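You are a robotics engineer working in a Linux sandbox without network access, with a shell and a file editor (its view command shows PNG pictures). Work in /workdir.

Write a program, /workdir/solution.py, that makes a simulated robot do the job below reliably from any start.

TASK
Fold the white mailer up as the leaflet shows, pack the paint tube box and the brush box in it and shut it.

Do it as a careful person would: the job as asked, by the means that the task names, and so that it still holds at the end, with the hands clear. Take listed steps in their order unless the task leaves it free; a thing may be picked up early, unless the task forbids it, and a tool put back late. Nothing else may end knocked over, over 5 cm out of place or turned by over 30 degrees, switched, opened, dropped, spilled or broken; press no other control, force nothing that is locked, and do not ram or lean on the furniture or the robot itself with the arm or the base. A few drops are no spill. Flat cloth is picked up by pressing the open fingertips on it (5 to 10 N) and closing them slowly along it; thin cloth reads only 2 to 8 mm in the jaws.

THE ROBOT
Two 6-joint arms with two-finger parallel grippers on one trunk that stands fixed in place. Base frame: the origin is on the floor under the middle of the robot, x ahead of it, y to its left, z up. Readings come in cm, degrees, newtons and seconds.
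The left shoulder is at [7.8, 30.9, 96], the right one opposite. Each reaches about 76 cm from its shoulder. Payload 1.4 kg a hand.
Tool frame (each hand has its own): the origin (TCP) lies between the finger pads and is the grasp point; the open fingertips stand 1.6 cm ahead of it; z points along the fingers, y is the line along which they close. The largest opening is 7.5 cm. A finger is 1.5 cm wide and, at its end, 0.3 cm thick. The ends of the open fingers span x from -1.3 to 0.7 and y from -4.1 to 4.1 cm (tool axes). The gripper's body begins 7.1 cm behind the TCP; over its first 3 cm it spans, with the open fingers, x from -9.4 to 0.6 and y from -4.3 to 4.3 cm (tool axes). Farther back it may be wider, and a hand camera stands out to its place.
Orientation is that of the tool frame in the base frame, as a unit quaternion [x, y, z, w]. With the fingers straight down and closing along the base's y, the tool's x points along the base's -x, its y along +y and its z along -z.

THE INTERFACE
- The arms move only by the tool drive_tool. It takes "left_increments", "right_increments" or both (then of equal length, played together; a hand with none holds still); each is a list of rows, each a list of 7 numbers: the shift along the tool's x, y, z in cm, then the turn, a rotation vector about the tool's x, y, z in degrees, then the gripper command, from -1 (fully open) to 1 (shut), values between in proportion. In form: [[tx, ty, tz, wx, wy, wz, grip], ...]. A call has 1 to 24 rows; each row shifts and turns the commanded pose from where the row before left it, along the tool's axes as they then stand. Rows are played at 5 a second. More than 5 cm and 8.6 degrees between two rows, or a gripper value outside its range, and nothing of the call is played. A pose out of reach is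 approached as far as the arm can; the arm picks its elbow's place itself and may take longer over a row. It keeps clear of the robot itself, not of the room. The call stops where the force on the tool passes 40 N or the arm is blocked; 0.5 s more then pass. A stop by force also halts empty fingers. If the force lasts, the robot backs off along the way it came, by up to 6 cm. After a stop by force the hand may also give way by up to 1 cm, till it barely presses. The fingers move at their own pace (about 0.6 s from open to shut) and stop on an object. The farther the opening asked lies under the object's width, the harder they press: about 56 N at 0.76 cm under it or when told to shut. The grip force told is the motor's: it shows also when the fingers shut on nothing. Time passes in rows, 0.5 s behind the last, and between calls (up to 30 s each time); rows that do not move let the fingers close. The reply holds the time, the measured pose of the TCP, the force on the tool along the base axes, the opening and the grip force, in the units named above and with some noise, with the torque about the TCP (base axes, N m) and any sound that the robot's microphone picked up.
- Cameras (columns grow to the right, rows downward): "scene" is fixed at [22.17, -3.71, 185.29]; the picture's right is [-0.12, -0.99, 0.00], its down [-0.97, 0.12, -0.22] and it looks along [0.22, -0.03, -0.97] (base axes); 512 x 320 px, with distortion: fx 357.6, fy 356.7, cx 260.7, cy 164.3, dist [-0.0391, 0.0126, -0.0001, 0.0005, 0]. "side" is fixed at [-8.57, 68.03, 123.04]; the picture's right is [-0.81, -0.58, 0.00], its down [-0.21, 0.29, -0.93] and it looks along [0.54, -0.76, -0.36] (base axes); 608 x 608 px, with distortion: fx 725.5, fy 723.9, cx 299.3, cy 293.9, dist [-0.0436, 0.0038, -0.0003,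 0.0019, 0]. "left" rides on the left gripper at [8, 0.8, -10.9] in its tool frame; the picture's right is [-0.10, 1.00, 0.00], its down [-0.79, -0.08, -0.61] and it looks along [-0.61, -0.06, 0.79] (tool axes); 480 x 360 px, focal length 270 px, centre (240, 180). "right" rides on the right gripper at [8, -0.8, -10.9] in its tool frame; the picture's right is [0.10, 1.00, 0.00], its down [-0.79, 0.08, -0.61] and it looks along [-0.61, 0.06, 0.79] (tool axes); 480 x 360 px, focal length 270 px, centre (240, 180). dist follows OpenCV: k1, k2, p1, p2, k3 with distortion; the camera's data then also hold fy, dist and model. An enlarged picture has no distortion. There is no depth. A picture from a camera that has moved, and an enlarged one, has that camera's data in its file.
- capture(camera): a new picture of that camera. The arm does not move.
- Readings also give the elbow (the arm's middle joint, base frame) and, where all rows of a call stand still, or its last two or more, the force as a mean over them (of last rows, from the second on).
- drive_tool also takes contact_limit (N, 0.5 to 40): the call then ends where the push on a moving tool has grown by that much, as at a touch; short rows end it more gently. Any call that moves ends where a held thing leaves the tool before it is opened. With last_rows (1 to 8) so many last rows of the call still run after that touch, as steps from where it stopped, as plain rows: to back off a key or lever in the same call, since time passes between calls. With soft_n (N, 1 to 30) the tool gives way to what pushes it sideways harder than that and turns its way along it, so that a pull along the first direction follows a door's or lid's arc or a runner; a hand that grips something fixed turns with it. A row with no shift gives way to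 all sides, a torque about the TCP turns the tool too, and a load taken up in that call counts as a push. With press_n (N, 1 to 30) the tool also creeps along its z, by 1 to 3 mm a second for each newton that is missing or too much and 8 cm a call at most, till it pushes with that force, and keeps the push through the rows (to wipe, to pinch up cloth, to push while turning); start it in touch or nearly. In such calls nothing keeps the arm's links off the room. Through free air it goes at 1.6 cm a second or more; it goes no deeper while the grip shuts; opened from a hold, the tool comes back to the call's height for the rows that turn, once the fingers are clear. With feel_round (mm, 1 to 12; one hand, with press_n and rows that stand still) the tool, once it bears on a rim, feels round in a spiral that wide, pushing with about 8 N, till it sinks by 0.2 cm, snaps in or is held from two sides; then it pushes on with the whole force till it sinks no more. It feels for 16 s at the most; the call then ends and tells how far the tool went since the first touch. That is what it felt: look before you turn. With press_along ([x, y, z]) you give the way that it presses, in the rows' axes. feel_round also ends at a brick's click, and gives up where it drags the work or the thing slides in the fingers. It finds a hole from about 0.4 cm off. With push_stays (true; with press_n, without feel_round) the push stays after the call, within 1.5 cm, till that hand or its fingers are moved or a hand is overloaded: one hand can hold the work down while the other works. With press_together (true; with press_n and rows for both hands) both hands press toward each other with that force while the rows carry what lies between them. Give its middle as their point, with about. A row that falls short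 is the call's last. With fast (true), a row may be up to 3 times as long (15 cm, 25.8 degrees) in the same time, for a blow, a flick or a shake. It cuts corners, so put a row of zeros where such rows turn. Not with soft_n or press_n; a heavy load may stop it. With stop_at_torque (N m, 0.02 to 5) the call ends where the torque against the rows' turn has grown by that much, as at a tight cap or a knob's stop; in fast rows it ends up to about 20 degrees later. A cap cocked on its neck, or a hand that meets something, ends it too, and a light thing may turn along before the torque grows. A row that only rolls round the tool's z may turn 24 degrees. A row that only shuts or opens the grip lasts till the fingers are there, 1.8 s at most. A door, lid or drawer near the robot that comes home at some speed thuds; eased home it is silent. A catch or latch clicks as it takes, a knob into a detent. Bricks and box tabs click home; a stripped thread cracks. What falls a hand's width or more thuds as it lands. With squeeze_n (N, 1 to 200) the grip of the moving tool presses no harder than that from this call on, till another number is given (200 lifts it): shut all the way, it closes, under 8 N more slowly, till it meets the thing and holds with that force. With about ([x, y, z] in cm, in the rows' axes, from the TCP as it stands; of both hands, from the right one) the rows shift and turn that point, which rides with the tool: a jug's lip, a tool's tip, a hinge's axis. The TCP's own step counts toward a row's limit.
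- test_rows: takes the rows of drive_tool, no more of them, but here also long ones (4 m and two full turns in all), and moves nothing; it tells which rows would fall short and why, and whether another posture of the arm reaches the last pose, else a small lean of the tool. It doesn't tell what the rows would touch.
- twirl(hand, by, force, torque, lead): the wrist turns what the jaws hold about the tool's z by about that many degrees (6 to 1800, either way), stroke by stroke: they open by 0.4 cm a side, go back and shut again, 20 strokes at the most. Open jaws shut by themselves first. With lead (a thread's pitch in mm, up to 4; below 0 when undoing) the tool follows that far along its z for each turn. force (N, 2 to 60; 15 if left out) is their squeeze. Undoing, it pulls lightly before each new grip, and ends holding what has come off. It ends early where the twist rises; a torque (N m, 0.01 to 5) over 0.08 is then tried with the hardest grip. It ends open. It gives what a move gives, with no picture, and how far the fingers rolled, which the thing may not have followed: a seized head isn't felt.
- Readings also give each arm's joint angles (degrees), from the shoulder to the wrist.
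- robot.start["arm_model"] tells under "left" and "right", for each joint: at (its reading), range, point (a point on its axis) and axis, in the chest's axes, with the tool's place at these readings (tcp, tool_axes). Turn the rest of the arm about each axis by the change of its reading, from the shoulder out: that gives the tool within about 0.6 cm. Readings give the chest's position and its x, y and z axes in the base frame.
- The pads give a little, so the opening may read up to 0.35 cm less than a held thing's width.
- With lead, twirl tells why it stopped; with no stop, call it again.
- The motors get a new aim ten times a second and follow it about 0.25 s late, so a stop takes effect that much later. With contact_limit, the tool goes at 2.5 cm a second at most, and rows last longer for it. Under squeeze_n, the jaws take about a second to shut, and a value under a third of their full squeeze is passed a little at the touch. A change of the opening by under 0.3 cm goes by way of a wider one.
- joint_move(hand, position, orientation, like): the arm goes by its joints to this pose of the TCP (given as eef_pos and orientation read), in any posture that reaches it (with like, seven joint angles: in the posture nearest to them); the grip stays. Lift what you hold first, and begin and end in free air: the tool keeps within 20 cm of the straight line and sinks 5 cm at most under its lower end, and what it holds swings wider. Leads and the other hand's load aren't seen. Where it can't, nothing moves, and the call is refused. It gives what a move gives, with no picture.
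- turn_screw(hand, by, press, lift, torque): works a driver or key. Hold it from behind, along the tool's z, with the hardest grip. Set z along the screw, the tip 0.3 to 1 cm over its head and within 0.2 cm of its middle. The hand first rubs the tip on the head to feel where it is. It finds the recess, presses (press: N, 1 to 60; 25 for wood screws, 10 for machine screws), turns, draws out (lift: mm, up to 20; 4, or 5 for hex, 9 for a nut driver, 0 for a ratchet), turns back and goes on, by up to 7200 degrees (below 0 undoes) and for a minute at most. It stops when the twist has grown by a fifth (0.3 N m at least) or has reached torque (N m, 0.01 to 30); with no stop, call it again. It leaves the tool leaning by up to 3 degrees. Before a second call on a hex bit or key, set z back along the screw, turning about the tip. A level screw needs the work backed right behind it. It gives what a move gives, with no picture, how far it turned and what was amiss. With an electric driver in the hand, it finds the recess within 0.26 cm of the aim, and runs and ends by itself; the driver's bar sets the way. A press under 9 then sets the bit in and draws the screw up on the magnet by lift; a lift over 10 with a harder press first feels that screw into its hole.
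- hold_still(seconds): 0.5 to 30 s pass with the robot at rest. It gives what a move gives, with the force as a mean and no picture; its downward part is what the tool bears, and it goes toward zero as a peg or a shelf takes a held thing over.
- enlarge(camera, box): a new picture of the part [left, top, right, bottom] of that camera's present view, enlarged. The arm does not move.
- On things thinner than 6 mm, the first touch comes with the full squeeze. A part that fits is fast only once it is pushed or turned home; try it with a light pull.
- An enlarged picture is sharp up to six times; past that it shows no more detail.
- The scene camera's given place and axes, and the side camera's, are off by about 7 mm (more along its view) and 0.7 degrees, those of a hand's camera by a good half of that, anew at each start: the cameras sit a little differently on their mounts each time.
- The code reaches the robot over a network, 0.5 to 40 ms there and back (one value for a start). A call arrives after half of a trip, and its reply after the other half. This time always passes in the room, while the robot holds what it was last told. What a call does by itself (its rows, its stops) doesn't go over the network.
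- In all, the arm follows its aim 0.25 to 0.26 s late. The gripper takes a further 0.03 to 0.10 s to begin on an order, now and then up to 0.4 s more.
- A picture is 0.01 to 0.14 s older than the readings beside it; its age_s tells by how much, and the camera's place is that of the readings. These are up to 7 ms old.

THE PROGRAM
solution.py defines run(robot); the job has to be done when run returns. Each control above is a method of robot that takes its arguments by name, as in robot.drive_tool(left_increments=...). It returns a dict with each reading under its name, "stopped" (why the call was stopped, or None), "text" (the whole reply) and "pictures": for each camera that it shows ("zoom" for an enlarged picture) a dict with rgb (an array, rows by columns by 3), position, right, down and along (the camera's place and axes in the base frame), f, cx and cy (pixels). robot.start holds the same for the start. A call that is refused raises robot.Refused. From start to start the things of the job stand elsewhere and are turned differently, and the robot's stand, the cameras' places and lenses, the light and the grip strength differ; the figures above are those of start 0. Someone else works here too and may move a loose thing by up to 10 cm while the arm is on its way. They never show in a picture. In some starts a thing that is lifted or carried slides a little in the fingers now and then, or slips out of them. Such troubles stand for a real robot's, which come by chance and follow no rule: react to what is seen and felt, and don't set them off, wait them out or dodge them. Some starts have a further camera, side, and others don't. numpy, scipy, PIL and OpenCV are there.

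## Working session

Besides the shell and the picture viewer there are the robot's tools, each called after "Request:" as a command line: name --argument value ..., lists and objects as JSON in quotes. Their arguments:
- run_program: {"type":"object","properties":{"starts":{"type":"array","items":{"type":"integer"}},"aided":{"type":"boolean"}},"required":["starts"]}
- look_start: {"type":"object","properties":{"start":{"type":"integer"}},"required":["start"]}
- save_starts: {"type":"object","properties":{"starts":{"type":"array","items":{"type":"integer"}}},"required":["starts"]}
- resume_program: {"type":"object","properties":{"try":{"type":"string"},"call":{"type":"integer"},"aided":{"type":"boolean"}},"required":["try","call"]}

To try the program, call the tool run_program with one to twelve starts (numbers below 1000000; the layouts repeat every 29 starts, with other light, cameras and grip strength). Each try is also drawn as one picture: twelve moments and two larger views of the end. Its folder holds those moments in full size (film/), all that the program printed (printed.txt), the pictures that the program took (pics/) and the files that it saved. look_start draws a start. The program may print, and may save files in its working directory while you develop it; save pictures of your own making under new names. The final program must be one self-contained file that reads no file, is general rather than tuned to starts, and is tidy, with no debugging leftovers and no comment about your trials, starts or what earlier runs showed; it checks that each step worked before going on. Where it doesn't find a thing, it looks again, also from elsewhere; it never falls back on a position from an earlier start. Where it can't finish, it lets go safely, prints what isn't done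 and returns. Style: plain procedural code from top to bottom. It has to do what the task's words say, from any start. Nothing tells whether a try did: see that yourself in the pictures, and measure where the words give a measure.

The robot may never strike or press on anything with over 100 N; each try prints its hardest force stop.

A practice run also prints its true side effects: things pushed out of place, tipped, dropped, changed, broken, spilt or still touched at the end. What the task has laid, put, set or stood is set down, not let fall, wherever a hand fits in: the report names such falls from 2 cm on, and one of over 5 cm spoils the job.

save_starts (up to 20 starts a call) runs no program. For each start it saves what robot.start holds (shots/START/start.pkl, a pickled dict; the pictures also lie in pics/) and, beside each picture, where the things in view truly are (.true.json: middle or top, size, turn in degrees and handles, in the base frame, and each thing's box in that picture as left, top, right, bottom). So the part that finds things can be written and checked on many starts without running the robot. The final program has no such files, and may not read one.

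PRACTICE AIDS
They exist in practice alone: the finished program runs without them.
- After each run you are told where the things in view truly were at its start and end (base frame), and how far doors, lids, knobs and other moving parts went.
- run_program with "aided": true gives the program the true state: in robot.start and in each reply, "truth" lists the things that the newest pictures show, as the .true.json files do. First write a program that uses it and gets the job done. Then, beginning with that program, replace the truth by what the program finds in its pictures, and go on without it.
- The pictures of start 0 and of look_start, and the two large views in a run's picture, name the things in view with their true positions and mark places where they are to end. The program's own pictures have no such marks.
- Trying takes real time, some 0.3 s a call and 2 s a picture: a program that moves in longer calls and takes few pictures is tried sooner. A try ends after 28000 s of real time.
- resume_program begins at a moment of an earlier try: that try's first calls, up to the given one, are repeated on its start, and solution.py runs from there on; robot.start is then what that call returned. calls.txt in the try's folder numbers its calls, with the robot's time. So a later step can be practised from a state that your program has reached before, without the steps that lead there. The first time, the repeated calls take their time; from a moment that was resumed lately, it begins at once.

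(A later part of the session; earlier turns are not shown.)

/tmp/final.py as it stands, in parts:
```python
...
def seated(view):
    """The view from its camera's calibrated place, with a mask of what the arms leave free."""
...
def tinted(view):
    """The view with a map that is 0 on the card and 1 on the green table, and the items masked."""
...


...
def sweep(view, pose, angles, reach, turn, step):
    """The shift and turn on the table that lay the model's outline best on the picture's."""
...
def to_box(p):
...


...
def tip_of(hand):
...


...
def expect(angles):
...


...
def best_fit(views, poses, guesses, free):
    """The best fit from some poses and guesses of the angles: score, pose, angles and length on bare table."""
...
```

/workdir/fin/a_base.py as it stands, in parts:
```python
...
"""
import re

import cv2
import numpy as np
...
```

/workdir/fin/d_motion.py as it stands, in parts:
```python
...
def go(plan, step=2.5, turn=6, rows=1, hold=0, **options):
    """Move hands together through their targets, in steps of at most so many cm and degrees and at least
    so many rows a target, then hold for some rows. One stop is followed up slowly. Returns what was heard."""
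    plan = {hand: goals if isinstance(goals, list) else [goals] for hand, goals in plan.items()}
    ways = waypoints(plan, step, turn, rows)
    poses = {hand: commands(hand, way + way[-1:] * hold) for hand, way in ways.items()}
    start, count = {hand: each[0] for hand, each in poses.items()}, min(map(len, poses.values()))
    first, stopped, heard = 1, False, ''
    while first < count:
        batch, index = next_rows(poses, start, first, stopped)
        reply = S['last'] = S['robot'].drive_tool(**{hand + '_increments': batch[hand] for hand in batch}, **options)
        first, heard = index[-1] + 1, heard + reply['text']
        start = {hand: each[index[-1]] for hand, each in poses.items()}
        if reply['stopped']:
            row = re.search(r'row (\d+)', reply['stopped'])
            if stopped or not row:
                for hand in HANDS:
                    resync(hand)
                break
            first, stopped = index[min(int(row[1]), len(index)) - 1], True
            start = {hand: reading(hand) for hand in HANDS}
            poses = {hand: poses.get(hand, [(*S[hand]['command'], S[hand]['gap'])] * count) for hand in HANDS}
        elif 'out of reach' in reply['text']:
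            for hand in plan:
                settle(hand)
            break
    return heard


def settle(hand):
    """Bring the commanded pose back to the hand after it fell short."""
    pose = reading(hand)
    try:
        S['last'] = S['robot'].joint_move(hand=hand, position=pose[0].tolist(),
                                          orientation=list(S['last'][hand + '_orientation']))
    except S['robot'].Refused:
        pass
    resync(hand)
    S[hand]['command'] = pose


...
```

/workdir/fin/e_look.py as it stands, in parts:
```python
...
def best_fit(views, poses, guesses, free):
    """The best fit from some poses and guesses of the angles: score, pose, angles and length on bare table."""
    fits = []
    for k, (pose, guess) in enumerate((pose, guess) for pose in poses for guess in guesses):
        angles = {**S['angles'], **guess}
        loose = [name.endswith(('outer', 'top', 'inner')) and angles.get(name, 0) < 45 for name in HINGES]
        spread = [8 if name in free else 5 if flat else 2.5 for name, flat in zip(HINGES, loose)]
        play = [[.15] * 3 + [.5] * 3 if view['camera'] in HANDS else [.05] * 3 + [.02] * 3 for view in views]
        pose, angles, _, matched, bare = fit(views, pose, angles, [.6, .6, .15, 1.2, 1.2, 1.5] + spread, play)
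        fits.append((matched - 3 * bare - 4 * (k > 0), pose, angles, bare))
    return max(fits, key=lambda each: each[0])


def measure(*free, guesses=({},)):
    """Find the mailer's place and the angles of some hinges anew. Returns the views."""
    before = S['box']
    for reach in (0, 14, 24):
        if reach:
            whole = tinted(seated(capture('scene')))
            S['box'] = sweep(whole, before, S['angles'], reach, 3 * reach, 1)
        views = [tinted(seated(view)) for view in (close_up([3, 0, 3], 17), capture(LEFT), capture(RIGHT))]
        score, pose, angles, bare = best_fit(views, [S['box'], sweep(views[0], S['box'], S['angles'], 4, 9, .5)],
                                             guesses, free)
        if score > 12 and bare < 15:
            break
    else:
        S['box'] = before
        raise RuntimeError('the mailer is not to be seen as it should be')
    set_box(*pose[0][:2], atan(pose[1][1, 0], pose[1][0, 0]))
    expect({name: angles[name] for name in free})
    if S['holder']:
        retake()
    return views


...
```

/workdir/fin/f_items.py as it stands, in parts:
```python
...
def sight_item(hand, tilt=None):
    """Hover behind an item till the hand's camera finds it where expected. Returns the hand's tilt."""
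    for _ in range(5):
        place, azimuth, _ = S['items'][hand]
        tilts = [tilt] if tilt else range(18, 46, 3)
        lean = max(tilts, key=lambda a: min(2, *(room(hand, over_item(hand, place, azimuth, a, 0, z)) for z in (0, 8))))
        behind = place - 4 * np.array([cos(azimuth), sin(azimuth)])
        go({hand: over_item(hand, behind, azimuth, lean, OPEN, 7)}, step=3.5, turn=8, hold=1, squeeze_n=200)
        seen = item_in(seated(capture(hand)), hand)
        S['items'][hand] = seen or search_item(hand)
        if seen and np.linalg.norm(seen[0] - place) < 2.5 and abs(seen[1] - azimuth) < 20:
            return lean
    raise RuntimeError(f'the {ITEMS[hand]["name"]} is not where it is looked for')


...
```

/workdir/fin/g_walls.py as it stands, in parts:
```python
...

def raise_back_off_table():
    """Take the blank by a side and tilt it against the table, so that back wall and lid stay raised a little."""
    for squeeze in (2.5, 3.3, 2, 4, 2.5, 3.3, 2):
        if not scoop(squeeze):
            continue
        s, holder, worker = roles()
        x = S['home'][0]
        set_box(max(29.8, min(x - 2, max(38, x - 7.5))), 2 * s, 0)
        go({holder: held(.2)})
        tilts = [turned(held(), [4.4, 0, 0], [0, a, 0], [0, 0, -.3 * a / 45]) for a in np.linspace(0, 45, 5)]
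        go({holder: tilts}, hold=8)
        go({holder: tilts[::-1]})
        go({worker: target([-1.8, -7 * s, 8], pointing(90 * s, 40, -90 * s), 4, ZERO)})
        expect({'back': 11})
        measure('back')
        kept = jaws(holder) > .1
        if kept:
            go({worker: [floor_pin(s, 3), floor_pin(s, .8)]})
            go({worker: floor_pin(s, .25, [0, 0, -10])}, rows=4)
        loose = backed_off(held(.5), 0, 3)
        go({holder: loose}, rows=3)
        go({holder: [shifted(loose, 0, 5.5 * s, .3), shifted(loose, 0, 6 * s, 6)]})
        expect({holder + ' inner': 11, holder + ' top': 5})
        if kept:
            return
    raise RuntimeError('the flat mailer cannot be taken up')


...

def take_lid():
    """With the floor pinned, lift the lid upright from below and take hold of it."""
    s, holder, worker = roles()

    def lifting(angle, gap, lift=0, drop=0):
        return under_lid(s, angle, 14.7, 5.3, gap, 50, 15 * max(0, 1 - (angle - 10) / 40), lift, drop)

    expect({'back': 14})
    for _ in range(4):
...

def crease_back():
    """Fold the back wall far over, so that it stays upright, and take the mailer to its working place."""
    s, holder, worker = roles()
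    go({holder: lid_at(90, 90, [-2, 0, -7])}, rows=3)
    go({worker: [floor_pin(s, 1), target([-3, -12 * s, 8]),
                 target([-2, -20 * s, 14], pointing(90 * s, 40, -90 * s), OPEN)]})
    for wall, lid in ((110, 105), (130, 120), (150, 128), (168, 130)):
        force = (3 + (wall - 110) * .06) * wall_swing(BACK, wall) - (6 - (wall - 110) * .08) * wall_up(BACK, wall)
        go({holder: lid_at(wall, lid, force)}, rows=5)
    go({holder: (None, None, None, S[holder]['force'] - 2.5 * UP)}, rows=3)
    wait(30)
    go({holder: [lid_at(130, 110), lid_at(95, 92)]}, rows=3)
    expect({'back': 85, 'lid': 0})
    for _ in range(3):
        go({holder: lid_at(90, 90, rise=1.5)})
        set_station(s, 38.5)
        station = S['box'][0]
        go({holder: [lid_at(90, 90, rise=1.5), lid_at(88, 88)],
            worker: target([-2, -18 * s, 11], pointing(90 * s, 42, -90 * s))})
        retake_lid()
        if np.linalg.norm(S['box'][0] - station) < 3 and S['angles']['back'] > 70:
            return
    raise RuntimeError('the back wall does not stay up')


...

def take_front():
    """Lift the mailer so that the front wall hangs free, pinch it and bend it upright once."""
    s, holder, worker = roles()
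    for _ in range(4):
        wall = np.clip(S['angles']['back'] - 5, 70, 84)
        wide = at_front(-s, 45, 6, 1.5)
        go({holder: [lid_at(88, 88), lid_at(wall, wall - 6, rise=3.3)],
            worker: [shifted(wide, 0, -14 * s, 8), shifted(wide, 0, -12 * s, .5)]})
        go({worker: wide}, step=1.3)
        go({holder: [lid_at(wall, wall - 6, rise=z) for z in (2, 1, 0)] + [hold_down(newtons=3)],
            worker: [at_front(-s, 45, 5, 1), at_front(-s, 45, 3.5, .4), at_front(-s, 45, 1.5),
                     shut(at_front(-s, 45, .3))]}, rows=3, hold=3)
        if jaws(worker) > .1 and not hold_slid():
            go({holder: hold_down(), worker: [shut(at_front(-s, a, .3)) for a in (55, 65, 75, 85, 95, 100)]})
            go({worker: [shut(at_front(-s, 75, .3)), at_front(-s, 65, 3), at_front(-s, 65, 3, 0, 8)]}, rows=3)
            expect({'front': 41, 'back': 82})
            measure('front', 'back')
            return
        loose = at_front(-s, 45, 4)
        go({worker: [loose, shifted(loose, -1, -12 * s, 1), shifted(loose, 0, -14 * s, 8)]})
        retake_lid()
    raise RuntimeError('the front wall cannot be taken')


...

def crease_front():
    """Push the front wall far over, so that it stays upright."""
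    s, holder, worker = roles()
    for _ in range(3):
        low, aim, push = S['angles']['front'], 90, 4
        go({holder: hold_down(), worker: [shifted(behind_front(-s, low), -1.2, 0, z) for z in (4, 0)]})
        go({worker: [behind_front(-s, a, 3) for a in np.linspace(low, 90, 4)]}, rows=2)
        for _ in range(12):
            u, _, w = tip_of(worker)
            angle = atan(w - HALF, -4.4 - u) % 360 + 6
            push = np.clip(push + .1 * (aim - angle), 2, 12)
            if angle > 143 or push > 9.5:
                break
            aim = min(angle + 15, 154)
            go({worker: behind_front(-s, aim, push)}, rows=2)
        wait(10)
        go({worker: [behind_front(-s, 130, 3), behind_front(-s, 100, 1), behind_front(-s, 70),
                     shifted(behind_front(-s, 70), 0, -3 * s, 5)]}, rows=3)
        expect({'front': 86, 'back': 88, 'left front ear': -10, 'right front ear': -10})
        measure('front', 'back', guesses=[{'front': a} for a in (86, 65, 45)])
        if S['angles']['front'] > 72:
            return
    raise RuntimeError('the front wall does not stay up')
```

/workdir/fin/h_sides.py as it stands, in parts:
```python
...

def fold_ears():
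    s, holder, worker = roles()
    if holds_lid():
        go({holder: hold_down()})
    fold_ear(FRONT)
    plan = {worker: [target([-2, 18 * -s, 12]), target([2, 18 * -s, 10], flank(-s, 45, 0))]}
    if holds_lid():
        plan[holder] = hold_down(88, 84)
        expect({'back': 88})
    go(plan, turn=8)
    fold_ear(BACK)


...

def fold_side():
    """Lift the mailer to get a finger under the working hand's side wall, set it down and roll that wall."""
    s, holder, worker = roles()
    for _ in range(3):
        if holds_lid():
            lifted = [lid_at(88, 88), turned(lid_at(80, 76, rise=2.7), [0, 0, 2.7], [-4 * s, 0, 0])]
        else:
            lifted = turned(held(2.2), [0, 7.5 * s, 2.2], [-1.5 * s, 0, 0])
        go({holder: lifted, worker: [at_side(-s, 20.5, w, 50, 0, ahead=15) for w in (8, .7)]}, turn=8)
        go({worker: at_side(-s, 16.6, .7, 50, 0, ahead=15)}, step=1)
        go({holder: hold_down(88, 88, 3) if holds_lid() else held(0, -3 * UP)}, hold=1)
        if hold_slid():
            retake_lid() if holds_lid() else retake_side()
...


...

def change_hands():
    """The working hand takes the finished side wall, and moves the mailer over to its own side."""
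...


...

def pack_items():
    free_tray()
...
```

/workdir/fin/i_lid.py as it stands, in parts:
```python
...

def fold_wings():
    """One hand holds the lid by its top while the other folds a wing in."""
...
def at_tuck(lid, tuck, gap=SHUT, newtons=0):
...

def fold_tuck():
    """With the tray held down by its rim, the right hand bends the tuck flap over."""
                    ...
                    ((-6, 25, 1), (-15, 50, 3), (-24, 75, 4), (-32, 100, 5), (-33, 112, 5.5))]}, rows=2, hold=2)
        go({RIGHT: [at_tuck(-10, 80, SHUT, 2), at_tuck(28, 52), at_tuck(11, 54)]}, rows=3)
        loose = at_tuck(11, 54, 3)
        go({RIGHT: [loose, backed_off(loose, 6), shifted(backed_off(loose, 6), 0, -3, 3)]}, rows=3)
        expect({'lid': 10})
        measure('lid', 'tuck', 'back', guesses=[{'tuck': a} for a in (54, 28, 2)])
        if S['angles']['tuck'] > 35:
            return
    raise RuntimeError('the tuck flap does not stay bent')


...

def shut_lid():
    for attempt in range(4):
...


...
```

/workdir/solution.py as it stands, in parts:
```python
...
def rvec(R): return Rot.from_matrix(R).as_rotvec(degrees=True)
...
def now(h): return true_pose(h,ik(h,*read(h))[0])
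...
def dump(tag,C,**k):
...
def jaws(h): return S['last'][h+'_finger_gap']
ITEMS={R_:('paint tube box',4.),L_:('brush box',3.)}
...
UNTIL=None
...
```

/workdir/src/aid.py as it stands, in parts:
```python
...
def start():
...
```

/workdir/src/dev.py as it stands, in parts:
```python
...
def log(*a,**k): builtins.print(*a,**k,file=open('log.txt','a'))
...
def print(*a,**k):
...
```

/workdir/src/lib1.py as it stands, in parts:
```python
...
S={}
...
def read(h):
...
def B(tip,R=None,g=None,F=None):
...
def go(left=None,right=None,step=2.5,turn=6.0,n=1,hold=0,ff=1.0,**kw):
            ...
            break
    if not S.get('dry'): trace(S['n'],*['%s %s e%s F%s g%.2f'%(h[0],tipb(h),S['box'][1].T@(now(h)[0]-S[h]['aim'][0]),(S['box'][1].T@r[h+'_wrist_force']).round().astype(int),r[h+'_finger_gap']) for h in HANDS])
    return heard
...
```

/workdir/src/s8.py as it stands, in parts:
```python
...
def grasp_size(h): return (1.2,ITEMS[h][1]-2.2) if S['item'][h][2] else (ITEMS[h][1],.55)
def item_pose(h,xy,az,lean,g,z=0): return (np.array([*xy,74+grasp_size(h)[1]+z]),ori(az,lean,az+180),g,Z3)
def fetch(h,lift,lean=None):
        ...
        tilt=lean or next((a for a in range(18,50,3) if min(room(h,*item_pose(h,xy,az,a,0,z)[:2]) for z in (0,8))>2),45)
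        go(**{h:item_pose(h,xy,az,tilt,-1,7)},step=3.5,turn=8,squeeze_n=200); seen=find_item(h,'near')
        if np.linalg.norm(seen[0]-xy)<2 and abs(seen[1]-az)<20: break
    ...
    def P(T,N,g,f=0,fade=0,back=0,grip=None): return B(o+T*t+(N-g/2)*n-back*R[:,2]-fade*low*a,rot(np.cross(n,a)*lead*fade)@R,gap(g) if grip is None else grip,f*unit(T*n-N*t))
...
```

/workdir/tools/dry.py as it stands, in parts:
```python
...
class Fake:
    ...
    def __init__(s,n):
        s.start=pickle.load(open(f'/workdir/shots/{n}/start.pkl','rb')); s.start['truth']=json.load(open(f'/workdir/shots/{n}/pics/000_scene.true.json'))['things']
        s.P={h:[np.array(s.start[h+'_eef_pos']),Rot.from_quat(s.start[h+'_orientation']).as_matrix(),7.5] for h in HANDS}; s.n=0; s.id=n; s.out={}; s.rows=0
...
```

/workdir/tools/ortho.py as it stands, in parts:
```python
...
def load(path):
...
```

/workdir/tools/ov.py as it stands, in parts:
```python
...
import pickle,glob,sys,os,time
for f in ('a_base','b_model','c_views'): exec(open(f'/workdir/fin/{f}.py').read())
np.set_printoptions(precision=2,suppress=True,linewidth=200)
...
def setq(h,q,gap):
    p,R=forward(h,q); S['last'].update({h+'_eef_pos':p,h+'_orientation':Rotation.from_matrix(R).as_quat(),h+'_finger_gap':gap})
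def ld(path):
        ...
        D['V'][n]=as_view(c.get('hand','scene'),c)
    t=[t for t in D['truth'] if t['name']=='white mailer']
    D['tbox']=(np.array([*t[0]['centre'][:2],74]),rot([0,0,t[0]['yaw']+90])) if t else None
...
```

```bash
cd /workdir; cat > tools/eq.py <<'E'
import pickle,json,glob,sys,numpy as np
from scipy.spatial.transform import Rotation as Rot
np.set_printoptions(precision=2,suppress=True,linewidth=200)
HANDS=('left','right')
def rot(v): return Rot.from_rotvec(v,degrees=True).as_matrix()
class Fake:
    class Refused(Exception): pass
    def __init__(s,n):
        s.start=pickle.load(open(f'/workdir/shots/{n}/start.pkl','rb')); s.start['truth']=json.load(open(f'/workdir/shots/{n}/pics/000_scene.true.json'))['things']
        s.P={h:[np.array(s.start[h+'_eef_pos']),Rot.from_quat(s.start[h+'_orientation']).as_matrix(),7.5] for h in HANDS}; s.log=[]; s.least=.9; s.k=0
    def reply(s,text=''):
        r={'stopped':None,'text':text,'truth':s.start['truth'],'clock':0}
        for h,(p,R,g) in s.P.items(): r.update({h+'_eef_pos':p,h+'_orientation':Rot.from_matrix(R).as_quat(),h+'_finger_gap':max(g,s.least),h+'_wrist_force':np.zeros(3)})
        return r
    def drive_tool(s,**kw):
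        out={}
        for h in HANDS:
            for r in kw.get(h+'_increments',[]):
                r=np.array(r); p,R,g=s.P[h]; assert np.linalg.norm(r[:3])<=5 and np.linalg.norm(r[3:6])<=8.6 and abs(r[6])<=1
                s.P[h]=[p+R@r[:3],R@rot(r[3:6]),(1-r[6])*3.75]; out.setdefault(h,[]).append(np.r_[s.P[h][0],5*s.P[h][1].ravel(),s.P[h][2]])
        f=sys._getframe(2); s.log.append((f.f_code.co_name+':%d'%f.f_lineno,out,kw.get('squeeze_n')))
        return s.reply('click' if kw.get('squeeze_n')==8 else '')
    def hold_still(s,seconds): s.log.append(('wait',{},seconds)); return s.reply()
def nop(*a,**k): pass
n=int(sys.argv[1])
O={}; exec(''.join(open(f'/workdir/src/{x}.py').read()+'\n' for x in ('lib1','kin','vis0','aid','s8')),O); A=Fake(n); O.update(print=nop,trace=nop,look=nop,show=nop,truth=nop)
N={}; exec(''.join(open(f).read() for f in sorted(glob.glob('fin/[a-i]_*.py'))),N); B=Fake(n)
T={t['name']:t for t in A.start['truth']}; t=T['white mailer']; box=lambda:(np.array([*t['centre'][:2],74]),rot([0,0,t['yaw']+90]))
cal=np.random.RandomState(1).randn(12)*.5
O['begin'](A); S=O['S']; S.update(box=box(),home=box()[0],ang={},item={},s=1,tr=A.start['truth'])
def om(tag,*free,**ang):
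    S['ang'].update(ang)
    if S.get('holder'): O['retake'](S['holder'])
O['measure']=om; O['find_item']=lambda h,tag:S['item'].setdefault(h,(np.array([52.,35*O['SIDE'][h]]),0,True))
Z=N['S']; Z.update(robot=B,last=B.start,angles={},items={},holder=None,carrier=None,box=box(),home=box()[0])
for h in HANDS: Z[h]=dict(errors=cal,gap=7.5); N['resync'](h); S[h]['cal']=cal; S[h]['g']=-1; O['rebase'](h); O['find_item'](h,''); Z['items'][h]=S['item'][h]
def nm(*free,guesses=({},)):
    Z['angles'].update(guesses[0])
    if Z['holder']: N['retake']()
    return [0,0,0]
N.update(measure=nm,sight_item=lambda h,t:24,in_tray=lambda *a:True,offset_in_hand=lambda *a:np.zeros(3))
O['thing']=lambda name:{'centre':O['now']('left' if 'brush' in name else 'right')[0]}
def fetch(h,lift,lean):
    xy,az,_=S['item'][h]; go=O['go']; ip=O['item_pose']; wide=O['gap'](4.2)
    go(**{h:[ip(h,xy,az,24,wide,3.5),ip(h,xy,az,24,wide)]},n=3); go(**{h:(None,None,1)},n=5,squeeze_n=25); go(**{h:ip(h,xy,az,24,1,3.5)})
O['fetch']=fetch
for old,new in (('scoop crease','raise_back_off_table'),('lid_up','take_lid'),('zfold','crease_back'),('front','take_front'),('over','crease_front'),('fear bear','fold_ears'),('side1','fold_side'),('swap','change_hands'),('ears2','fold_ears'),('side2','fold_side'),('pack','pack_items'),('wings','fold_wings'),('tuck','fold_tuck'),('close','shut_lid')):
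    A.log=[];B.log=[]; A.least=B.least=1.2 if old=='pack' else .9
    for o in old.split(): O[o]()
    N[new](); print(new,len(A.log),len(B.log)); bad=0
    for a,b in zip(A.log,B.log):
        if a[2]!=b[2] or a[1].keys()!=b[1].keys() or any(len(a[1][h])!=len(b[1][h]) for h in a[1]): print('   shape',a[0],b[0],a[2],b[2],{h:len(x) for h,x in a[1].items()},{h:len(x) for h,x in b[1].items()}); bad+=1
        else:
            d=max([np.abs(np.array(a[1][h])-b[1][h]).max() for h in a[1]]+[0])
            if d>.01: print('   diff',a[0],b[0],round(d,3)); bad+=1
        if bad>2: break
E
python3 tools/eq.py 0; python3 tools/eq.py 7
```

```text
raise_back_off_table 17 17
take_lid 5 5
crease_back 15 15
raise_back_off_table 17 17
take_lid 10 10
crease_back 15 15Traceback (most recent call last):
  File "/workdir/tools/eq.py", line 49, in <module>
    for o in old.split(): O[o]()
                          ~~~~^^
  File "<string>", line 507, in front
RuntimeError: front
Traceback (most recent call last):
  File "/workdir/tools/eq.py", line 49, in <module>
    for o in old.split(): O[o]()
                          ~~~~^^
  File "<string>", line 507, in front
RuntimeError: front
```

```bash
cd /workdir; sed -i "s/^N.update(measure=nm,/O['slid']=nop; N.update(hold_slid=nop,measure=nm,/" tools/eq.py; python3 tools/eq.py 0; python3 tools/eq.py 7
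```

```text
raise_back_off_table 17 17
take_lid 5 5
crease_back 15 15
take_front 5 5
crease_front 5 5
fold_ears 19 19
fold_side 11 11
change_hands 6 6
fold_ears 17 17
fold_side 11 11
pack_items 21 21
fold_wings 31 31
fold_tuck 6 6
shut_lid 17 18
   shape wait shut_lid:1701 10 None {} {'left': 24, 'right': 24}
   shape wait shut_lid:1701 30 None {} {'left': 1, 'right': 1}
raise_back_off_table 17 17
take_lid 10 10
crease_back 15 15
take_front 5 5
crease_front 5 5
fold_ears 18 18
fold_side 11 11
change_hands 6 6
fold_ears 18 18
fold_side 11 11
pack_items 21 21
fold_wings 31 31
fold_tuck 6 6
shut_lid 17 18
   shape wait shut_lid:1701 10 None {} {'left': 24, 'right': 24}
   shape wait shut_lid:1701 30 None {} {'left': 1, 'right': 1}
```

```bash
cd /workdir; export OMP_NUM_THREADS=1; sed -i "s/for f in ('a_base','b_model','c_views'):/for f in ('a_base','b_model','c_views','d_motion','e_look','f_items','g_walls','h_sides','i_lid'):/" tools/ov.py; cat > tools/meas.py <<'E'
def meas(D):
    V=[tinted(seated(D['V'][k])) for k in ('scene',*HANDS)]; S['box']=D['box']; S['angles']=D['ang']; G=[{}]
    for k in D['free']:
        if k.endswith(('ear','wing')) and D['ang'].get(k)==20: G=[{k:a} for a in (20,55,92)]
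    if D['tag']=='front': G=[{'front':a} for a in (86,65,45)]
    if D['tag']=='bent': G=[{'tuck':a} for a in (54,28,2)]
    if D['tag']=='shut': G=[{'lid': lid, 'tuck': tuck} for lid, tuck in ((91, 89), (75, 89), (55, 89), (55, 55), (55, 33), (35, 55))]
    sc,pose,ang,bare=best_fit(V,[S['box'],sweep(V[0],S['box'],S['angles'],4,9,.5)],G,D['free'])
    return pose,ang,None,sc,bare
E
time python3 tools/t2.py 060,059,058
```

```text
flat     21 mean [-0.02 -0.02 -0.04] max [0.07 0.06 0.53]  | ma 135 ba 0.0
held     17 mean [ 0.04 -0.02 -0.03] max [0.15 0.11 0.65]  | ma 130 ba 8.0
down     17 mean [ 0.07  0.02 -0.18] max [0.18 0.13 0.9 ]  | ma 75 ba 10.0
free     17 mean [ 0.04  0.   -0.09] max [0.14 0.12 0.69] back -0..1 | ma 102 ba 0.8
gripped  17 mean [-0.02 -0.    0.14] max [0.09 0.14 1.01]  | ma 70 ba 0.8
regrip   17 mean [-0.01  0.02 -0.02] max [0.08 0.17 0.9 ] back -1..3 lid -5..1 | ma 158 ba 0.0
creased  17 mean [0.05 0.04 0.01] max [0.16 0.22 0.89] front -2..3 back -1..3 | ma 132 ba 2.4
front    17 mean [ 0.05  0.03 -0.02] max [0.16 0.29 0.86] front -2..3 back -2..0 | ma 141 ba 4.8
fear     41 mean [ 0.01 -0.   -0.11] max [0.14 0.22 0.78] front ear -6..37 front -1..3 back -3..-0 | ma 115 ba 5.2
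bear     34 mean [ 0.04  0.01 -0.06] max [0.15 0.22 0.7 ] back ear -10..15 front -1..2 back -2..0 | ma 114 ba 7.6
under    32 mean [ 0.04  0.03 -0.01] max [0.2  0.21 0.58] front -7..6 back -2..2 | ma 110 ba 6.0
swapped  16 mean [ 0.01 -0.05  0.11] max [0.11 0.24 0.69] front -1..1 back -1..2 | ma 118 ba 8.4
station2 16 mean [ 0.09 -0.03 -0.15] max [0.19 0.26 1.07]  | ma 120 ba 9.2
tray     16 mean [0.12 0.04 0.15] max [0.31 0.21 0.8 ]  | ma 80 ba 4.8
carried  32 mean [0.04 0.   0.1 ] max [0.16 0.29 1.06]  | ma 39 ba 4.4
packed   16 mean [0.03 0.   0.13] max [0.18 0.13 0.61]  | ma 136 ba 0.4
lid      32 mean [0.06 0.02 0.43] max [0.19 0.29 1.86] lid -3..3 back -3..2 | ma 114 ba 10.0
held2    33 mean [0.04 0.02 0.02] max [0.18 0.23 0.77] lid -4..3 back -2..1 wing -3..1 | ma 147 ba 1.6
wing     33 mean [ 0.04  0.04 -0.04] max [0.23 0.23 0.84] wing 1..7 lid -2..3 | ma 131 ba 0.0
rim      16 mean [ 0.08 -0.03 -0.05] max [0.17 0.14 0.96] lid -1..5 back -3..1 wing -2..2 | ma 104 ba 0.0
bent     16 mean [ 0.02 -0.   -0.3 ] max [0.14 0.14 0.89] lid 1..5 tuck -27..1 back -5..-1 | ma 180 ba 0.4
knee     16 mean [ 0.02 -0.04  0.03] max [0.11 0.18 0.62]  | ma 42 ba 6.0
closed   37 mean [-0.   -0.03 -1.01] max [0.31 0.2  9.08] lid -4..24 front -21..13 | ma 16 ba 5.2
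shut     37 mean [0.08 0.09 0.07] max [0.36 0.33 0.97] lid -13..11 front -3..2 tuck -50..21 back -8..1 | ma 53 ba 0.8
time 1.0069825348591508
058_start0/d340_closed [-0.02 -0.08 -1.43] {'lid': 4, 'front': -5} 81 0
058_start0/d380_shut [ 0.12 -0.05 -0.31] {'lid': 1, 'front': 0, 'tuck': -8} 110 0
058_start0/d406_closed [-0.15 -0.06 -1.19] {'lid': 5, 'front': -18} 39 3
058_start0/d413_shut [ 0.14 -0.03 -0.77] {'lid': 1, 'front': 0, 'tuck': -7} 111 0
058_start11/d341_closed [-0.08 -0.05 -1.8 ] {'lid': 5, 'front': -21} 54 4
058_start11/d348_shut [-0.03  0.17 -0.13] {'lid': 2, 'front': 1, 'tuck': 6} 142 0
058_start11/d374_closed [-0.15 -0.   -2.15] {'lid': 5, 'front': -14} 60 2
058_start11/d407_closed [-0.21  0.03 -2.27] {'lid': 5, 'front': -14} 71 2
058_start15/d359_closed [-0.09  0.   -0.58] {'lid': 4, 'front': -19} 67 3
058_start15/d392_closed [-0.06  0.06 -0.36] {'lid': 3, 'front': -19} 60 5
058_start15/d399_shut [0.1  0.03 0.72] {'lid': 0, 'front': 0, 'tuck': -6} 93 0
058_start15/d425_closed [-0.18 -0.06 -0.75] {'lid': 5, 'front': -17} 51 5
058_start2/d380_closed [ 0.07 -0.18 -0.42] {'lid': 24, 'front': 0} 70 0
058_start2/d387_shut [ 0.12 -0.02 -0.18] {'lid': 10, 'front': -1, 'back': -7, 'tuck': -31} 152 1
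058_start2/d411_closed [ 0.04 -0.19 -0.43] {'lid': 22, 'front': -1} 74 0
058_start2/d418_shut [ 0.13 -0.07 -0.02] {'lid': 9, 'front': -3, 'back': -7, 'tuck': -31} 159 1
058_start2/d444_closed [ 0.04 -0.12 -0.77] {'lid': 20, 'front': -1} 72 0
058_start2/d451_shut [ 0.04 -0.07 -0.17] {'lid': 9, 'front': 0, 'back': -8, 'tuck': -32} 136 0
058_start7/d215_under [0.13 0.1  0.15] {'front': -7, 'back': 0} 131 0
058_start7/d365_closed [0.06 0.03 0.31] {'lid': 5, 'front': -8} 56 2
058_start7/d398_closed [-0.    0.04 -0.66] {'lid': 5, 'front': -17} 40 2
058_start7/d431_closed [-0.05  0.06 -2.02] {'lid': 5, 'front': -18} 46 2
059_start0/d303_bent [ 0.02 -0.05 -0.47] {'lid': 2, 'tuck': -13, 'back': -2} 211 0
059_start0/d344_closed [-0.14 -0.17 -0.48] {'lid': 8, 'front': 2} 56 0
059_start0/d351_shut [ 0.09  0.03 -0.34] {'lid': -1, 'front': -1, 'back': -1, 'tuck': -13} 102 0
059_start0/d386_closed [-0.1  -0.12 -1.39] {'lid': 5, 'front': 1} 59 0
059_start0/d393_shut [ 0.03  0.15 -0.41] {'lid': -1, 'front': 2, 'tuck': 21} 90 0
059_start0/d428_closed [ 0.04 -0.17 -2.09] {'lid': 6, 'front': -2} 55 0
059_start0/d435_shut [-0.03  0.27 -0.48] {'lid': 1, 'front': 0, 'tuck': 21} 79 0
059_start11/d383_shut [ 0.21  0.15 -0.23] {'lid': 1, 'front': -1, 'back': -1, 'tuck': -6} 121 0
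059_start11/d409_shut [ 0.13  0.21 -0.59] {'lid': 4, 'front': 0, 'back': -2, 'tuck': 13} 80 0
059_start15/d210_bearL [ 0.07  0.06 -0.44] {'left back ear': 15, 'back': -1} 131 0
059_start15/d373_shut [0.26 0.03 0.21] {'lid': 0, 'front': -1, 'back': 0, 'tuck': 5} 86 0
059_start15/d408_closed [ 0.16  0.03 -0.05] {'lid': 4, 'front': 8} 79 0
059_start15/d415_shut [-0.08  0.17 -0.02] {'lid': 5, 'front': 0, 'back': -2, 'tuck': 13} 78 0
059_start15/d465_shut [0.36 0.2  0.75] {'lid': 11, 'front': 0, 'back': 1, 'tuck': -4} 53 0
059_start2/d358_bent [ 0.13 -0.01 -0.44] {'lid': 5, 'tuck': -27, 'back': -5} 219 0
059_start2/d400_shut [-0.28 -0.31  0.57] {'lid': -3, 'front': -1, 'tuck': -50} 172 1
059_start2/d415_closed [ 0.1  -0.07  0.19] {'lid': -1, 'front': 13} 64 0
059_start2/d426_shut [ 0.14 -0.2   0.68] {'lid': -13, 'front': 0, 'tuck': -23} 141 0
059_start2/d441_closed [ 0.19 -0.04 -2.18] {'lid': -1, 'front': -2} 68 0
059_start2/d452_shut [ 0.14  0.04 -0.12] {'lid': -2, 'front': 0, 'tuck': 10} 117 0
059_start4/d339_closed [ 0.14  0.11 -1.07] {'lid': 6, 'front': -2} 96 0
059_start4/d370_shut [0.12 0.13 0.8 ] {'lid': -6, 'front': 0, 'tuck': 0} 138 1
059_start7/d357_closed [ 0.    0.11 -0.2 ] {'lid': 6, 'front': -2} 58 0
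059_start7/d395_closed [ 0.31  0.13 -9.08] {'lid': 7, 'front': -15} 16 5
059_start7/d437_closed [0.13 0.04 0.66] {'lid': 6, 'front': -6} 62 0
060_start0/d333_shut [ 0.07 -0.03 -0.54] {'lid': -5, 'front': -2, 'tuck': 0} 188 0
060_start11/d373_shut [0.05 0.1  0.09] {'lid': -5, 'front': 0, 'tuck': -1} 195 0
060_start2/d154_fearL [ 0.    0.04 -0.08] {'left front ear': 37, 'front': 0, 'back': 0} 127 4
060_start3/d145_under [-0.01  0.18 -0.22] {'front': 6, 'back': 2} 150 6
060_start3/d347_shut [0.09 0.01 0.4 ] {'lid': -8, 'front': -1} 207 0
060_start7/d352_shut [-0.02  0.13  0.23] {'lid': -8, 'front': -1} 182 0
060_start9/d320_bent [-0.14 -0.05  0.05] {'lid': 3, 'tuck': -24, 'back': -2} 198 0
060_start9/d359_shut [ 0.13 -0.02  0.3 ] {'lid': -8, 'front': -1, 'tuck': 2} 177 0
real	5m2.178s
user	9m28.503s
sys	0m2.558s
```

```bash
cd /workdir; export OMP_NUM_THREADS=1; for t in tray lid held rim bent; do echo $t $(grep -h "^[0-9]* $t " runs/05[89]*/log.txt runs/060*/log.txt | grep -v tip| grep -o "back=[0-9]*" | cut -c6- | sort -n | uniq -c | awk '{printf "%s×%s ",$2,$1}'); done; grep -h "^[0-9]* bent " runs/05[89]*/log.txt runs/060*/log.txt | grep -v tip | grep -o " lid=[0-9]*\|tuck flap=[0-9]*" | sort | uniq -c | tr '\n' ' '; grep -h "bent r tip" runs/060*/log.txt
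python3 - <<'E'
p='fin/e_look.py'; s=open(p).read()
s=s.replace('''    for k, (pose, guess) in enumerate((pose, guess) for pose in poses for guess in guesses):
''','''    for (i, pose), (k, guess) in product(enumerate(poses), enumerate(guesses)):
''').replace("matched - 3 * bare - 4 * (k > 0),","matched - 3 * bare - 10 * (i > 0) - 4 * (k > 0),").replace("if score > 12 and bare < 15:","if score > 12 and bare < 10 + score / 10:")
open(p,'w').write(s)
p='fin/a_base.py'; s=open(p).read(); s=s.replace("import re\n","import re\nfrom itertools import product\n"); open(p,'w').write(s)
E
```

```text
tray 84×1 85×3 86×2 87×2 88×3 91×2
lid 83×2 84×2 85×4 86×3 88×2
held 83×2 84×2 85×5 86×8 87×3 88×9 89×2 91×1 92×1
rim 83×1 84×1 85×2 86×2 87×2 88×5 89×2 92×1
bent 79×1 80×11 81×2 82×1 83×1 88×3 89×4 90×4 92×5
     16  lid=       4  lid=3       3  lid=4       1  lid=5       3  lid=6       1 tuck flap=107       4 tuck flap=108       3 tuck flap=109       4 tuck flap=110       3 tuck flap=112       1 tuck flap=113       1 tuck flap=54       5 tuck flap=55       6 tuck flap=56       3 tuck flap=57       1 tuck flap=58 289 bent r tip [ 7.9 -2.1 12.6] err [-0.  -0.1  0.2] F [1 2 6] g 0.21
333 bent r tip [ 7.6 -2.2 12.4] err [ 0.  -0.2 -0. ] F [ 0 -1  7] g 0.21
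305 bent r tip [ 8.3 -2.  12.1] err [-0.1 -0.  -0.1] F [1 3 7] g 0.2
305 bent r tip [ 7.1 -2.2 12.4] err [-0.1 -0.2 -0.2] F [ 0 -1  6] g 0.21
314 bent r tip [ 7.8 -2.2 12.4] err [-0.1 -0.2  0. ] F [0 1 6] g 0.19
```

```bash
cd /workdir; python3 - <<'E'
p='fin/i_lid.py'; s=open(p).read()
s=s.replace('''        go({RIGHT: [at_tuck(-10, 80, SHUT, 2),''','''        bent = jaws(RIGHT) > .1
        go({RIGHT: [at_tuck(-10, 80, SHUT, 2),''')
s=s.replace('''        expect({'lid': 10})
        measure('lid', 'tuck', 'back', guesses=[{'tuck': a} for a in (54, 28, 2)])
        if S['angles']['tuck'] > 35:
            return
''','''        expect({'back': 90, 'lid': 5, 'tuck': 55})
        if bent:
            measure('lid')
            return
        measure('lid', 'tuck', guesses=[{'tuck': a} for a in (2, 28, 55)])
''')
open(p,'w').write(s)
E
cat > fin/z_dev.py <<'E'


# ================================================================ development logging (not part of the final program)
import builtins, pickle, sys, traceback, time
np.set_printoptions(precision=1,suppress=True,linewidth=200)
DEV={'n':0,'truth':[],'said':0}
TN={'front wall':'front','back wall':'back','lid':'lid','tuck flap':'tuck'}
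for _w in HANDS:
    for _a,_b in (('front ear',)*2,('back ear',)*2,('outer wall','outer'),('wall top','top'),('inner wall','inner'),('lid wing','wing')): TN[_w+' '+_a]=_w+' '+_b
def _short(k): return k.replace('left ','L').replace('right ','R').replace('front ear','fe').replace('back ear','be').replace('outer','out').replace('inner','in')
def log(*a): builtins.print(*a,file=open('log.txt','a')); trace('#',*a)
def trace(*a): builtins.print(*a,file=open('trace.txt','a'))
def say(*a):
    log(*a)
    if DEV['said']<8: DEV['said']+=1; builtins.print(' '.join(map(str,a))[:90])
def _where():
    f=sys._getframe(); out=[]
    while f:
        if f.f_code.co_filename==run.__code__.co_filename and f.f_code.co_firstlineno<_where.__code__.co_firstlineno-20 and f.f_code.co_name not in ('go','run','capture','close_up','measure','<genexpr>'): out.append('%s:%d'%(f.f_code.co_name,f.f_lineno-f.f_code.co_firstlineno))
        f=f.f_back
    return out[0] if out else '?'
def _tang(): return {TN[t['name'][13:]]:t['now'] for t in DEV['truth'] if t['name'][13:] in TN and 'now' in t}
def _tbox():
    t=[t for t in DEV['truth'] if t['name']=='white mailer']
    return t[0] if t else None
def _tstr():
    t=_tbox(); return ' '.join('%s=%.0f'%(_short(k),v) for k,v in sorted(_tang().items()) if abs(v)>=2.5)+(' @%s %s y%d t%d'%(*t['centre'][:2],t['yaw']+90,t['tilt']) if t else '')
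class _Proxy:
    def __init__(s,robot): s.r=robot; s.start=robot.start; s.Refused=robot.Refused
    def __getattr__(s,name):
        def call(**kw):
            DEV['n']+=1; r=getattr(s.r,name)(**kw)
            if name in ('capture','enlarge'): DEV['truth']=list({t['name']:t for t in DEV['truth']+r.get('truth',[])}.values())
            else: DEV['truth']=r.get('truth',[])
            odd=[l for l in r['text'].split('\n') if not l.startswith(('clock','left_','right_','chest','truth','left joints allow','right joints allow','stops so far'))]
            if odd and name not in ('capture','enlarge'): (log if 'click' in odd[0] or 'held thing' in odd[0] else say)(DEV['n'],_where(),'TEXT',[o[:110] for o in odd])
            return r
        return call
_go,_measure,_run,_item_in,_learn_arms,_best_fit,_fold_flap,_in_tray,_offset,_forked=go,measure,run,item_in,learn_arms,best_fit,fold_flap,in_tray,offset_in_hand,forked
def go(*a,**k):
    r=_go(*a,**k); L=S['last']
    if 'box' in S: trace(DEV['n'],_where(),*['%s %s e%s F%s g%.2f'%(h[0],tip_of(h),(now(h)[0]-S[h]['aim'][0])@S['box'][1],(L[h+'_wrist_force']@S['box'][1]).round().astype(int),jaws(h)) for h in HANDS],'|',_tstr())
    return r
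def _pack(v): return {k:(cv2.imencode('.png',x)[1] if k=='rgb' else x) for k,x in v.items() if k not in ('index','red','blue','green','free')}
def _dump(tag,views,**k):
    pickle.dump(dict(k,tag=tag,views=[_pack(v) for v in views],truth=DEV['truth'],S={a:b for a,b in S.items() if a not in ('robot','overview','last')}),open('d%03d_%s.pkl'%(DEV['n'],tag.replace(':','')),'wb'))
def best_fit(views,poses,guesses,free):
    _dump(_where(),views,guesses=guesses,free=free); DEV['fit']=r=_best_fit(views,poses,guesses,free); return r
def measure(*free,**k):
    before=S['box']; r=_measure(*free,**k); o,R=S['box']; t=_tbox(); T=_tang()
    log(DEV['n'],_where(),'sc %.0f/%.0f'%(DEV['fit'][0],DEV['fit'][3]),'moved',(o-before[0])[:2],'e',(o-t['centre'])[:2] if t else o[:2],'%.1f'%(rvec(R)[2]-(t['yaw']+90 if t else 0)),*['%s %.0f(%s)'%(_short(f),S['angles'][f],'%.0f'%T[f] if f in T else '?') for f in free],'|',_tstr())
    return r
def item_in(view,hand):
    r=_item_in(view,hand); t=[t for t in DEV['truth'] if t['name']==ITEMS[hand]['name']]; _dump('item',[view],hand=hand)
    log(DEV['n'],_where(),'item',hand[0],view['camera'],r and (r[0],round(r[1]),r[2]),t and (t[0]['centre'],t[0]['yaw'],t[0]['tilt'])); return r
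def learn_arms(views,pose):
    _dump('calib',views); r=_learn_arms(views,pose); t=_tbox(); log('calib',r[1],r[0][0],'%.1f'%rvec(r[0][1])[2],_tstr(),*[S[h]['mount'] for h in HANDS],{k:round(float(v),3) for k,v in S['tints'].items()}); return r
def fold_flap(*a,**k):
    r=_fold_flap(*a,**k)
    if not r: say(DEV['n'],'FLAP MISSED',_where())
    return r
def in_tray(views,hand):
    r=_in_tray(views,hand); log('in tray',r,[(t['name'],to_box(np.array(t['centre'])),t.get('tilt')) for t in DEV['truth'] if t['name'].endswith('box')]); return r
def offset_in_hand(view,hand):
    r=_offset(view,hand); log('in hand',r,[(np.array(t['centre'])-now(hand)[0])@S['box'][1] for t in DEV['truth'] if t['name']==ITEMS[hand]['name']]); return r
def forked():
    r=_forked(); trace('forked',np.array(r)); return r
def _staged(name,f):
    def g():
        if DEV.get('over'): return
        try: f()
        except Exception: log(traceback.format_exc()); raise
        log('== %s at call %d, t=%.0f'%(f.__name__,DEV['n'],S['last']['clock'])); DEV['over']=name==UNTIL
    return name,g
STEPS=[_staged(*s) for s in STEPS]
def run(robot):
    DEV['truth']=robot.start.get('truth',[]); _run(_Proxy(robot))
E
cat > mk2.py <<'E'
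# usage: mk2.py [final] [until=STEPNAME] [extra=FILE]
import sys,glob,py_compile
a=dict((x.split('=')+[1])[:2] for x in sys.argv[1:]); src=''.join(open(f).read() for f in sorted(glob.glob('/workdir/fin/[a-i]_*.py')))
if 'final' not in a: src+=open('/workdir/fin/z_dev.py').read()+f'UNTIL={a.get("until")!r}\n'+(open(a['extra']).read() if 'extra' in a else '')
open('/workdir/solution.py','w').write(src); py_compile.compile('/workdir/solution.py')
E
python3 mk2.py "until=take up the mailer"
```

```text
(no output)
```

Request:
run_program --starts '[7,2]' --aided true

```text
start 7: the program ran to its end; ended at 87 s after 62 calls; force stops 0; side effects: mailer is still touched; picture: runs/061_start7/film.png
truly, at the start (base frame, cm): white mailer middle [28.4, 5.0, 74.1], turned -108.0 degrees; paint tube box middle [43.0, -14.7, 76.0], turned -134.0 degrees; white mailer inside top [28.8, 4.9, 74.3], turned -108.0 degrees; brush box middle [42.1, 26.5, 75.5], turned -48.0 degrees; white mailer left inner wall middle [33.5, 20.5, 74.1], turned to -0.0 degrees (shut 90.0, open 0.0); white mailer left wall top middle [32.7, 17.9, 74.1], turned to -0.0 degrees (shut 90.0, open 0.0); white mailer left outer wall middle [31.8, 15.2, 74.1], turned to -0.0 degrees (shut 90.0, open 0.0); white mailer left front ear middle [25.1, 16.4, 74.1], turned to -0.0 degrees (shut 90.0, open 0.0); white mailer left back ear middle [37.8, 12.2, 74.1], turned to 0.0 degrees (shut 90.0, open 0.0); white mailer left lid wing middle [44.1, 9.2, 74.1], turned to 0.0 degrees (shut 90.0, open 0.0); white mailer front wall middle [21.9, 7.1, 74.1], turned to 0.0 degrees (shut 90.0, open 0.0); white mailer back wall middle [34.9, 2.8, 74.1], turned to -0.0 degrees (shut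 90.0, open 0.0); white mailer lid middle [41.3, 0.7, 74.1], turned to -0.0 degrees (shut 90.0, open 0.0); white mailer tuck flap middle [47.3, -1.3, 74.1], turned to -0.0 degrees (shut 90.0, open 0.0); white mailer right front ear middle [19.0, -2.3, 74.1], turned to -0.0 degrees (shut 90.0, open 0.0); white mailer right back ear middle [31.7, -6.5, 74.1], turned to 0.0 degrees (shut 90.0, open 0.0)
truly, at the end (base frame, cm): white mailer middle [30.0, 1.9, 74.1], turned -90.0 degrees; paint tube box middle [50.4, -35.4, 76.0], turned -180.0 degrees; white mailer inside top [30.4, 1.9, 74.3], turned -90.0 degrees; brush box middle [50.5, 38.5, 75.5], turned 0.0 degrees; white mailer right outer wall middle [30.0, -8.9, 74.1], turned to 0.0 degrees (shut 90.0, open 0.0); white mailer right front ear middle [23.3, -7.9, 74.1], turned to 0.0 degrees (shut 90.0, open 0.0); white mailer right wall top middle [30.0, -11.7, 74.2], turned to 0.4 degrees (shut 90.0, open 0.0); white mailer front wall middle [23.2, 1.9, 74.2], turned to 0.0 degrees (shut 90.0, open 0.0); white mailer right back ear middle [36.6, -7.9, 74.7], turned to 0.6 degrees (shut 90.0, open 0.0); white mailer right inner wall middle [29.9, -14.4, 74.2], turned to 0.2 degrees (shut 90.0, open 0.0); white mailer left inner wall middle [30.0, 18.1, 74.9], turned to 13.4 degrees (shut 90.0, open 0.0); white mailer back wall middle [36.8, 1.9, 74.7], turned to 13.6 degrees (shut 90.0, open 0.0); white mailer left wall top middle [30.0, 15.5, 74.3], turned to 1.4 degrees (shut 90.0, open 0.0); white mailer left outer wall middle [30.0, 12.7, 74.2], turned to 1.0 degrees (shut 90.0, open 0.0); white mailer right lid wing middle [43.2, -7.0, 76.4], turned to 0.4 degrees (shut 90.0, open 0.0); white mailer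 left back ear middle [36.6, 11.8, 74.7], turned to 0.2 degrees (shut 90.0, open 0.0)
truly, parts that move: white mailer left inner wall turns from 90 (shut) to 0 (open) degrees: -0 at the start, -0 to 28.8 on the way, 13.4 at the end; white mailer left wall top turns from 90 (shut) to 0 (open) degrees: -0 at the start, -0 to 10.1 on the way, 1.4 at the end; white mailer left outer wall turns from 90 (shut) to 0 (open) degrees: -0 at the start, -2.2 to 4.7 on the way, 1 at the end; white mailer left front ear turns from 90 (shut) to 0 (open) degrees: -0 at the start, -0 to 0.1 on the way, 0.1 at the end; white mailer left back ear turns from 90 (shut) to 0 (open) degrees: 0 at the start, 0 to 0.2 on the way, 0.2 at the end; white mailer left lid wing turns from 90 (shut) to 0 (open) degrees: 0 at the start, 0 to 1.4 on the way, 1.4 at the end; white mailer front wall turns from 90 (shut) to 0 (open) degrees: 0 at the start, -1.4 to 0.1 on the way, 0 at the end; white mailer back wall turns from 90 (shut) to 0 (open) degrees: -0 at the start, -0 to 13.6 on the way, 13.6 at the end
The mailer is folded, packed and shut.

start 2: the program ran to its end; ended at 191 s after 135 calls; force stops 0; side effects: none; picture: runs/061_start2/film.png
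truly, at the start (base frame, cm): white mailer middle [48.6, 7.9, 74.1], turned -111.0 degrees; paint tube box middle [59.6, -8.8, 76.0], turned -159.0 degrees; white mailer inside top [48.9, 7.8, 74.3], turned -111.0 degrees; brush box middle [48.8, 35.7, 75.5], turned -42.0 degrees; white mailer left front ear middle [45.8, 19.5, 74.1], turned to -0.0 degrees (shut 90.0, open 0.0); white mailer front wall middle [42.2, 10.3, 74.1], turned to 0.0 degrees (shut 90.0, open 0.0); white mailer left outer wall middle [52.4, 18.0, 74.1], turned to -0.0 degrees (shut 90.0, open 0.0); white mailer left wall top middle [53.4, 20.6, 74.1], turned to -0.0 degrees (shut 90.0, open 0.0); white mailer left inner wall middle [54.3, 23.2, 74.1], turned to 0.0 degrees (shut 90.0, open 0.0); white mailer right front ear middle [38.8, 1.1, 74.1], turned to -0.0 degrees (shut 90.0, open 0.0); white mailer left back ear middle [58.3, 14.8, 74.1], turned to 0.0 degrees (shut 90.0, open 0.0); white mailer right outer wall middle [44.7, -2.2, 74.1], turned to -0.0 degrees (shut 90.0, open 0.0); white mailer back wall middle [55.0, 5.5, 74.1], turned to -0.0 degrees (shut 90.0, open 0.0); white mailer right wall top middle [43.8, -4.8, 74.1], turned to -0.0 degrees (shut 90.0, open 0.0); white mailer right inner wall middle [42.8, -7.3, 74.1], turned to -0.0 degrees (shut 90.0, open 0.0); white mailer right back ear middle [51.3, -3.6, 74.1], turned to 0.0 degrees (shut 90.0, open 0.0)
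truly, at the end (base frame, cm): white mailer middle [46.7, 0.9, 74.2], turned -105.0 degrees; paint tube box middle [55.3, -35.3, 76.0], turned -180.0 degrees; white mailer inside top [47.1, 0.8, 74.3], turned -105.0 degrees; brush box middle [55.1, 41.2, 75.5], turned 1.0 degrees; white mailer right inner wall middle [42.5, -14.9, 74.2], turned to 0.4 degrees (shut 90.0, open 0.0); white mailer right wall top middle [43.2, -12.2, 74.2], turned to -0.2 degrees (shut 90.0, open 0.0); white mailer left inner wall middle [51.0, 16.6, 74.2], turned to -0.0 degrees (shut 90.0, open 0.0); white mailer right outer wall middle [43.9, -9.6, 74.2], turned to -0.1 degrees (shut 90.0, open 0.0); white mailer left wall top middle [50.3, 14.0, 74.2], turned to -0.0 degrees (shut 90.0, open 0.0); white mailer right front ear middle [37.7, -6.9, 74.2], turned to 0.0 degrees (shut 90.0, open 0.0); white mailer left outer wall middle [49.5, 11.3, 74.2], turned to 0.0 degrees (shut 90.0, open 0.0); white mailer left back ear middle [55.7, 8.6, 74.2], turned to 0.1 degrees (shut 90.0, open 0.0); white mailer right back ear middle [50.6, -10.4, 74.2], turned to 0.0 degrees (shut 90.0, open 0.0); white mailer left front ear middle [42.8, 12.1, 74.2], turned to 0.1 degrees (shut 90.0, open 0.0); white mailer left lid wing middle [62.1, 5.9, 74.2], turned to 0.0 degrees (shut 90.0, open 0.0); white mailer back wall middle [53.3, -0.9, 74.2], turned to -0.0 degrees (shut 90.0, open 0.0)
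truly, parts that move: white mailer left front ear turns from 90 (shut) to 0 (open) degrees: -0 at the start, -0 to 0.1 on the way, 0.1 at the end; white mailer front wall turns from 90 (shut) to 0 (open) degrees: 0 at the start, 0 to 0 on the way, 0 at the end; white mailer left outer wall turns from 90 (shut) to 0 (open) degrees: -0 at the start, -0 to 0.2 on the way, 0 at the end; white mailer left wall top turns from 90 (shut) to 0 (open) degrees: -0 at the start, -0 to -0 on the way, -0 at the end; white mailer left inner wall turns from 90 (shut) to 0 (open) degrees: 0 at the start, 0 to 0 on the way, -0 at the end; white mailer right front ear turns from 90 (shut) to 0 (open) degrees: -0 at the start, -0 to -0 on the way, 0 at the end; white mailer left back ear turns from 90 (shut) to 0 (open) degrees: 0 at the start, 0 to 0.1 on the way, 0.1 at the end; white mailer right outer wall turns from 90 (shut) to 0 (open) degrees: -0 at the start, -0.1 to 0.6 on the way, -0.1 at the end
Stopped: the flat mailer cannot be taken up. Not done: take up the mailer, raise the lid, fold the back wall, raise the front wall, fold the front wall, fold the first two ears, roll the first side wall, change hands, fold the other two ears, roll the other side wall, pack the two boxes, fold the wings, fold the tuck flap, shut the lid
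```

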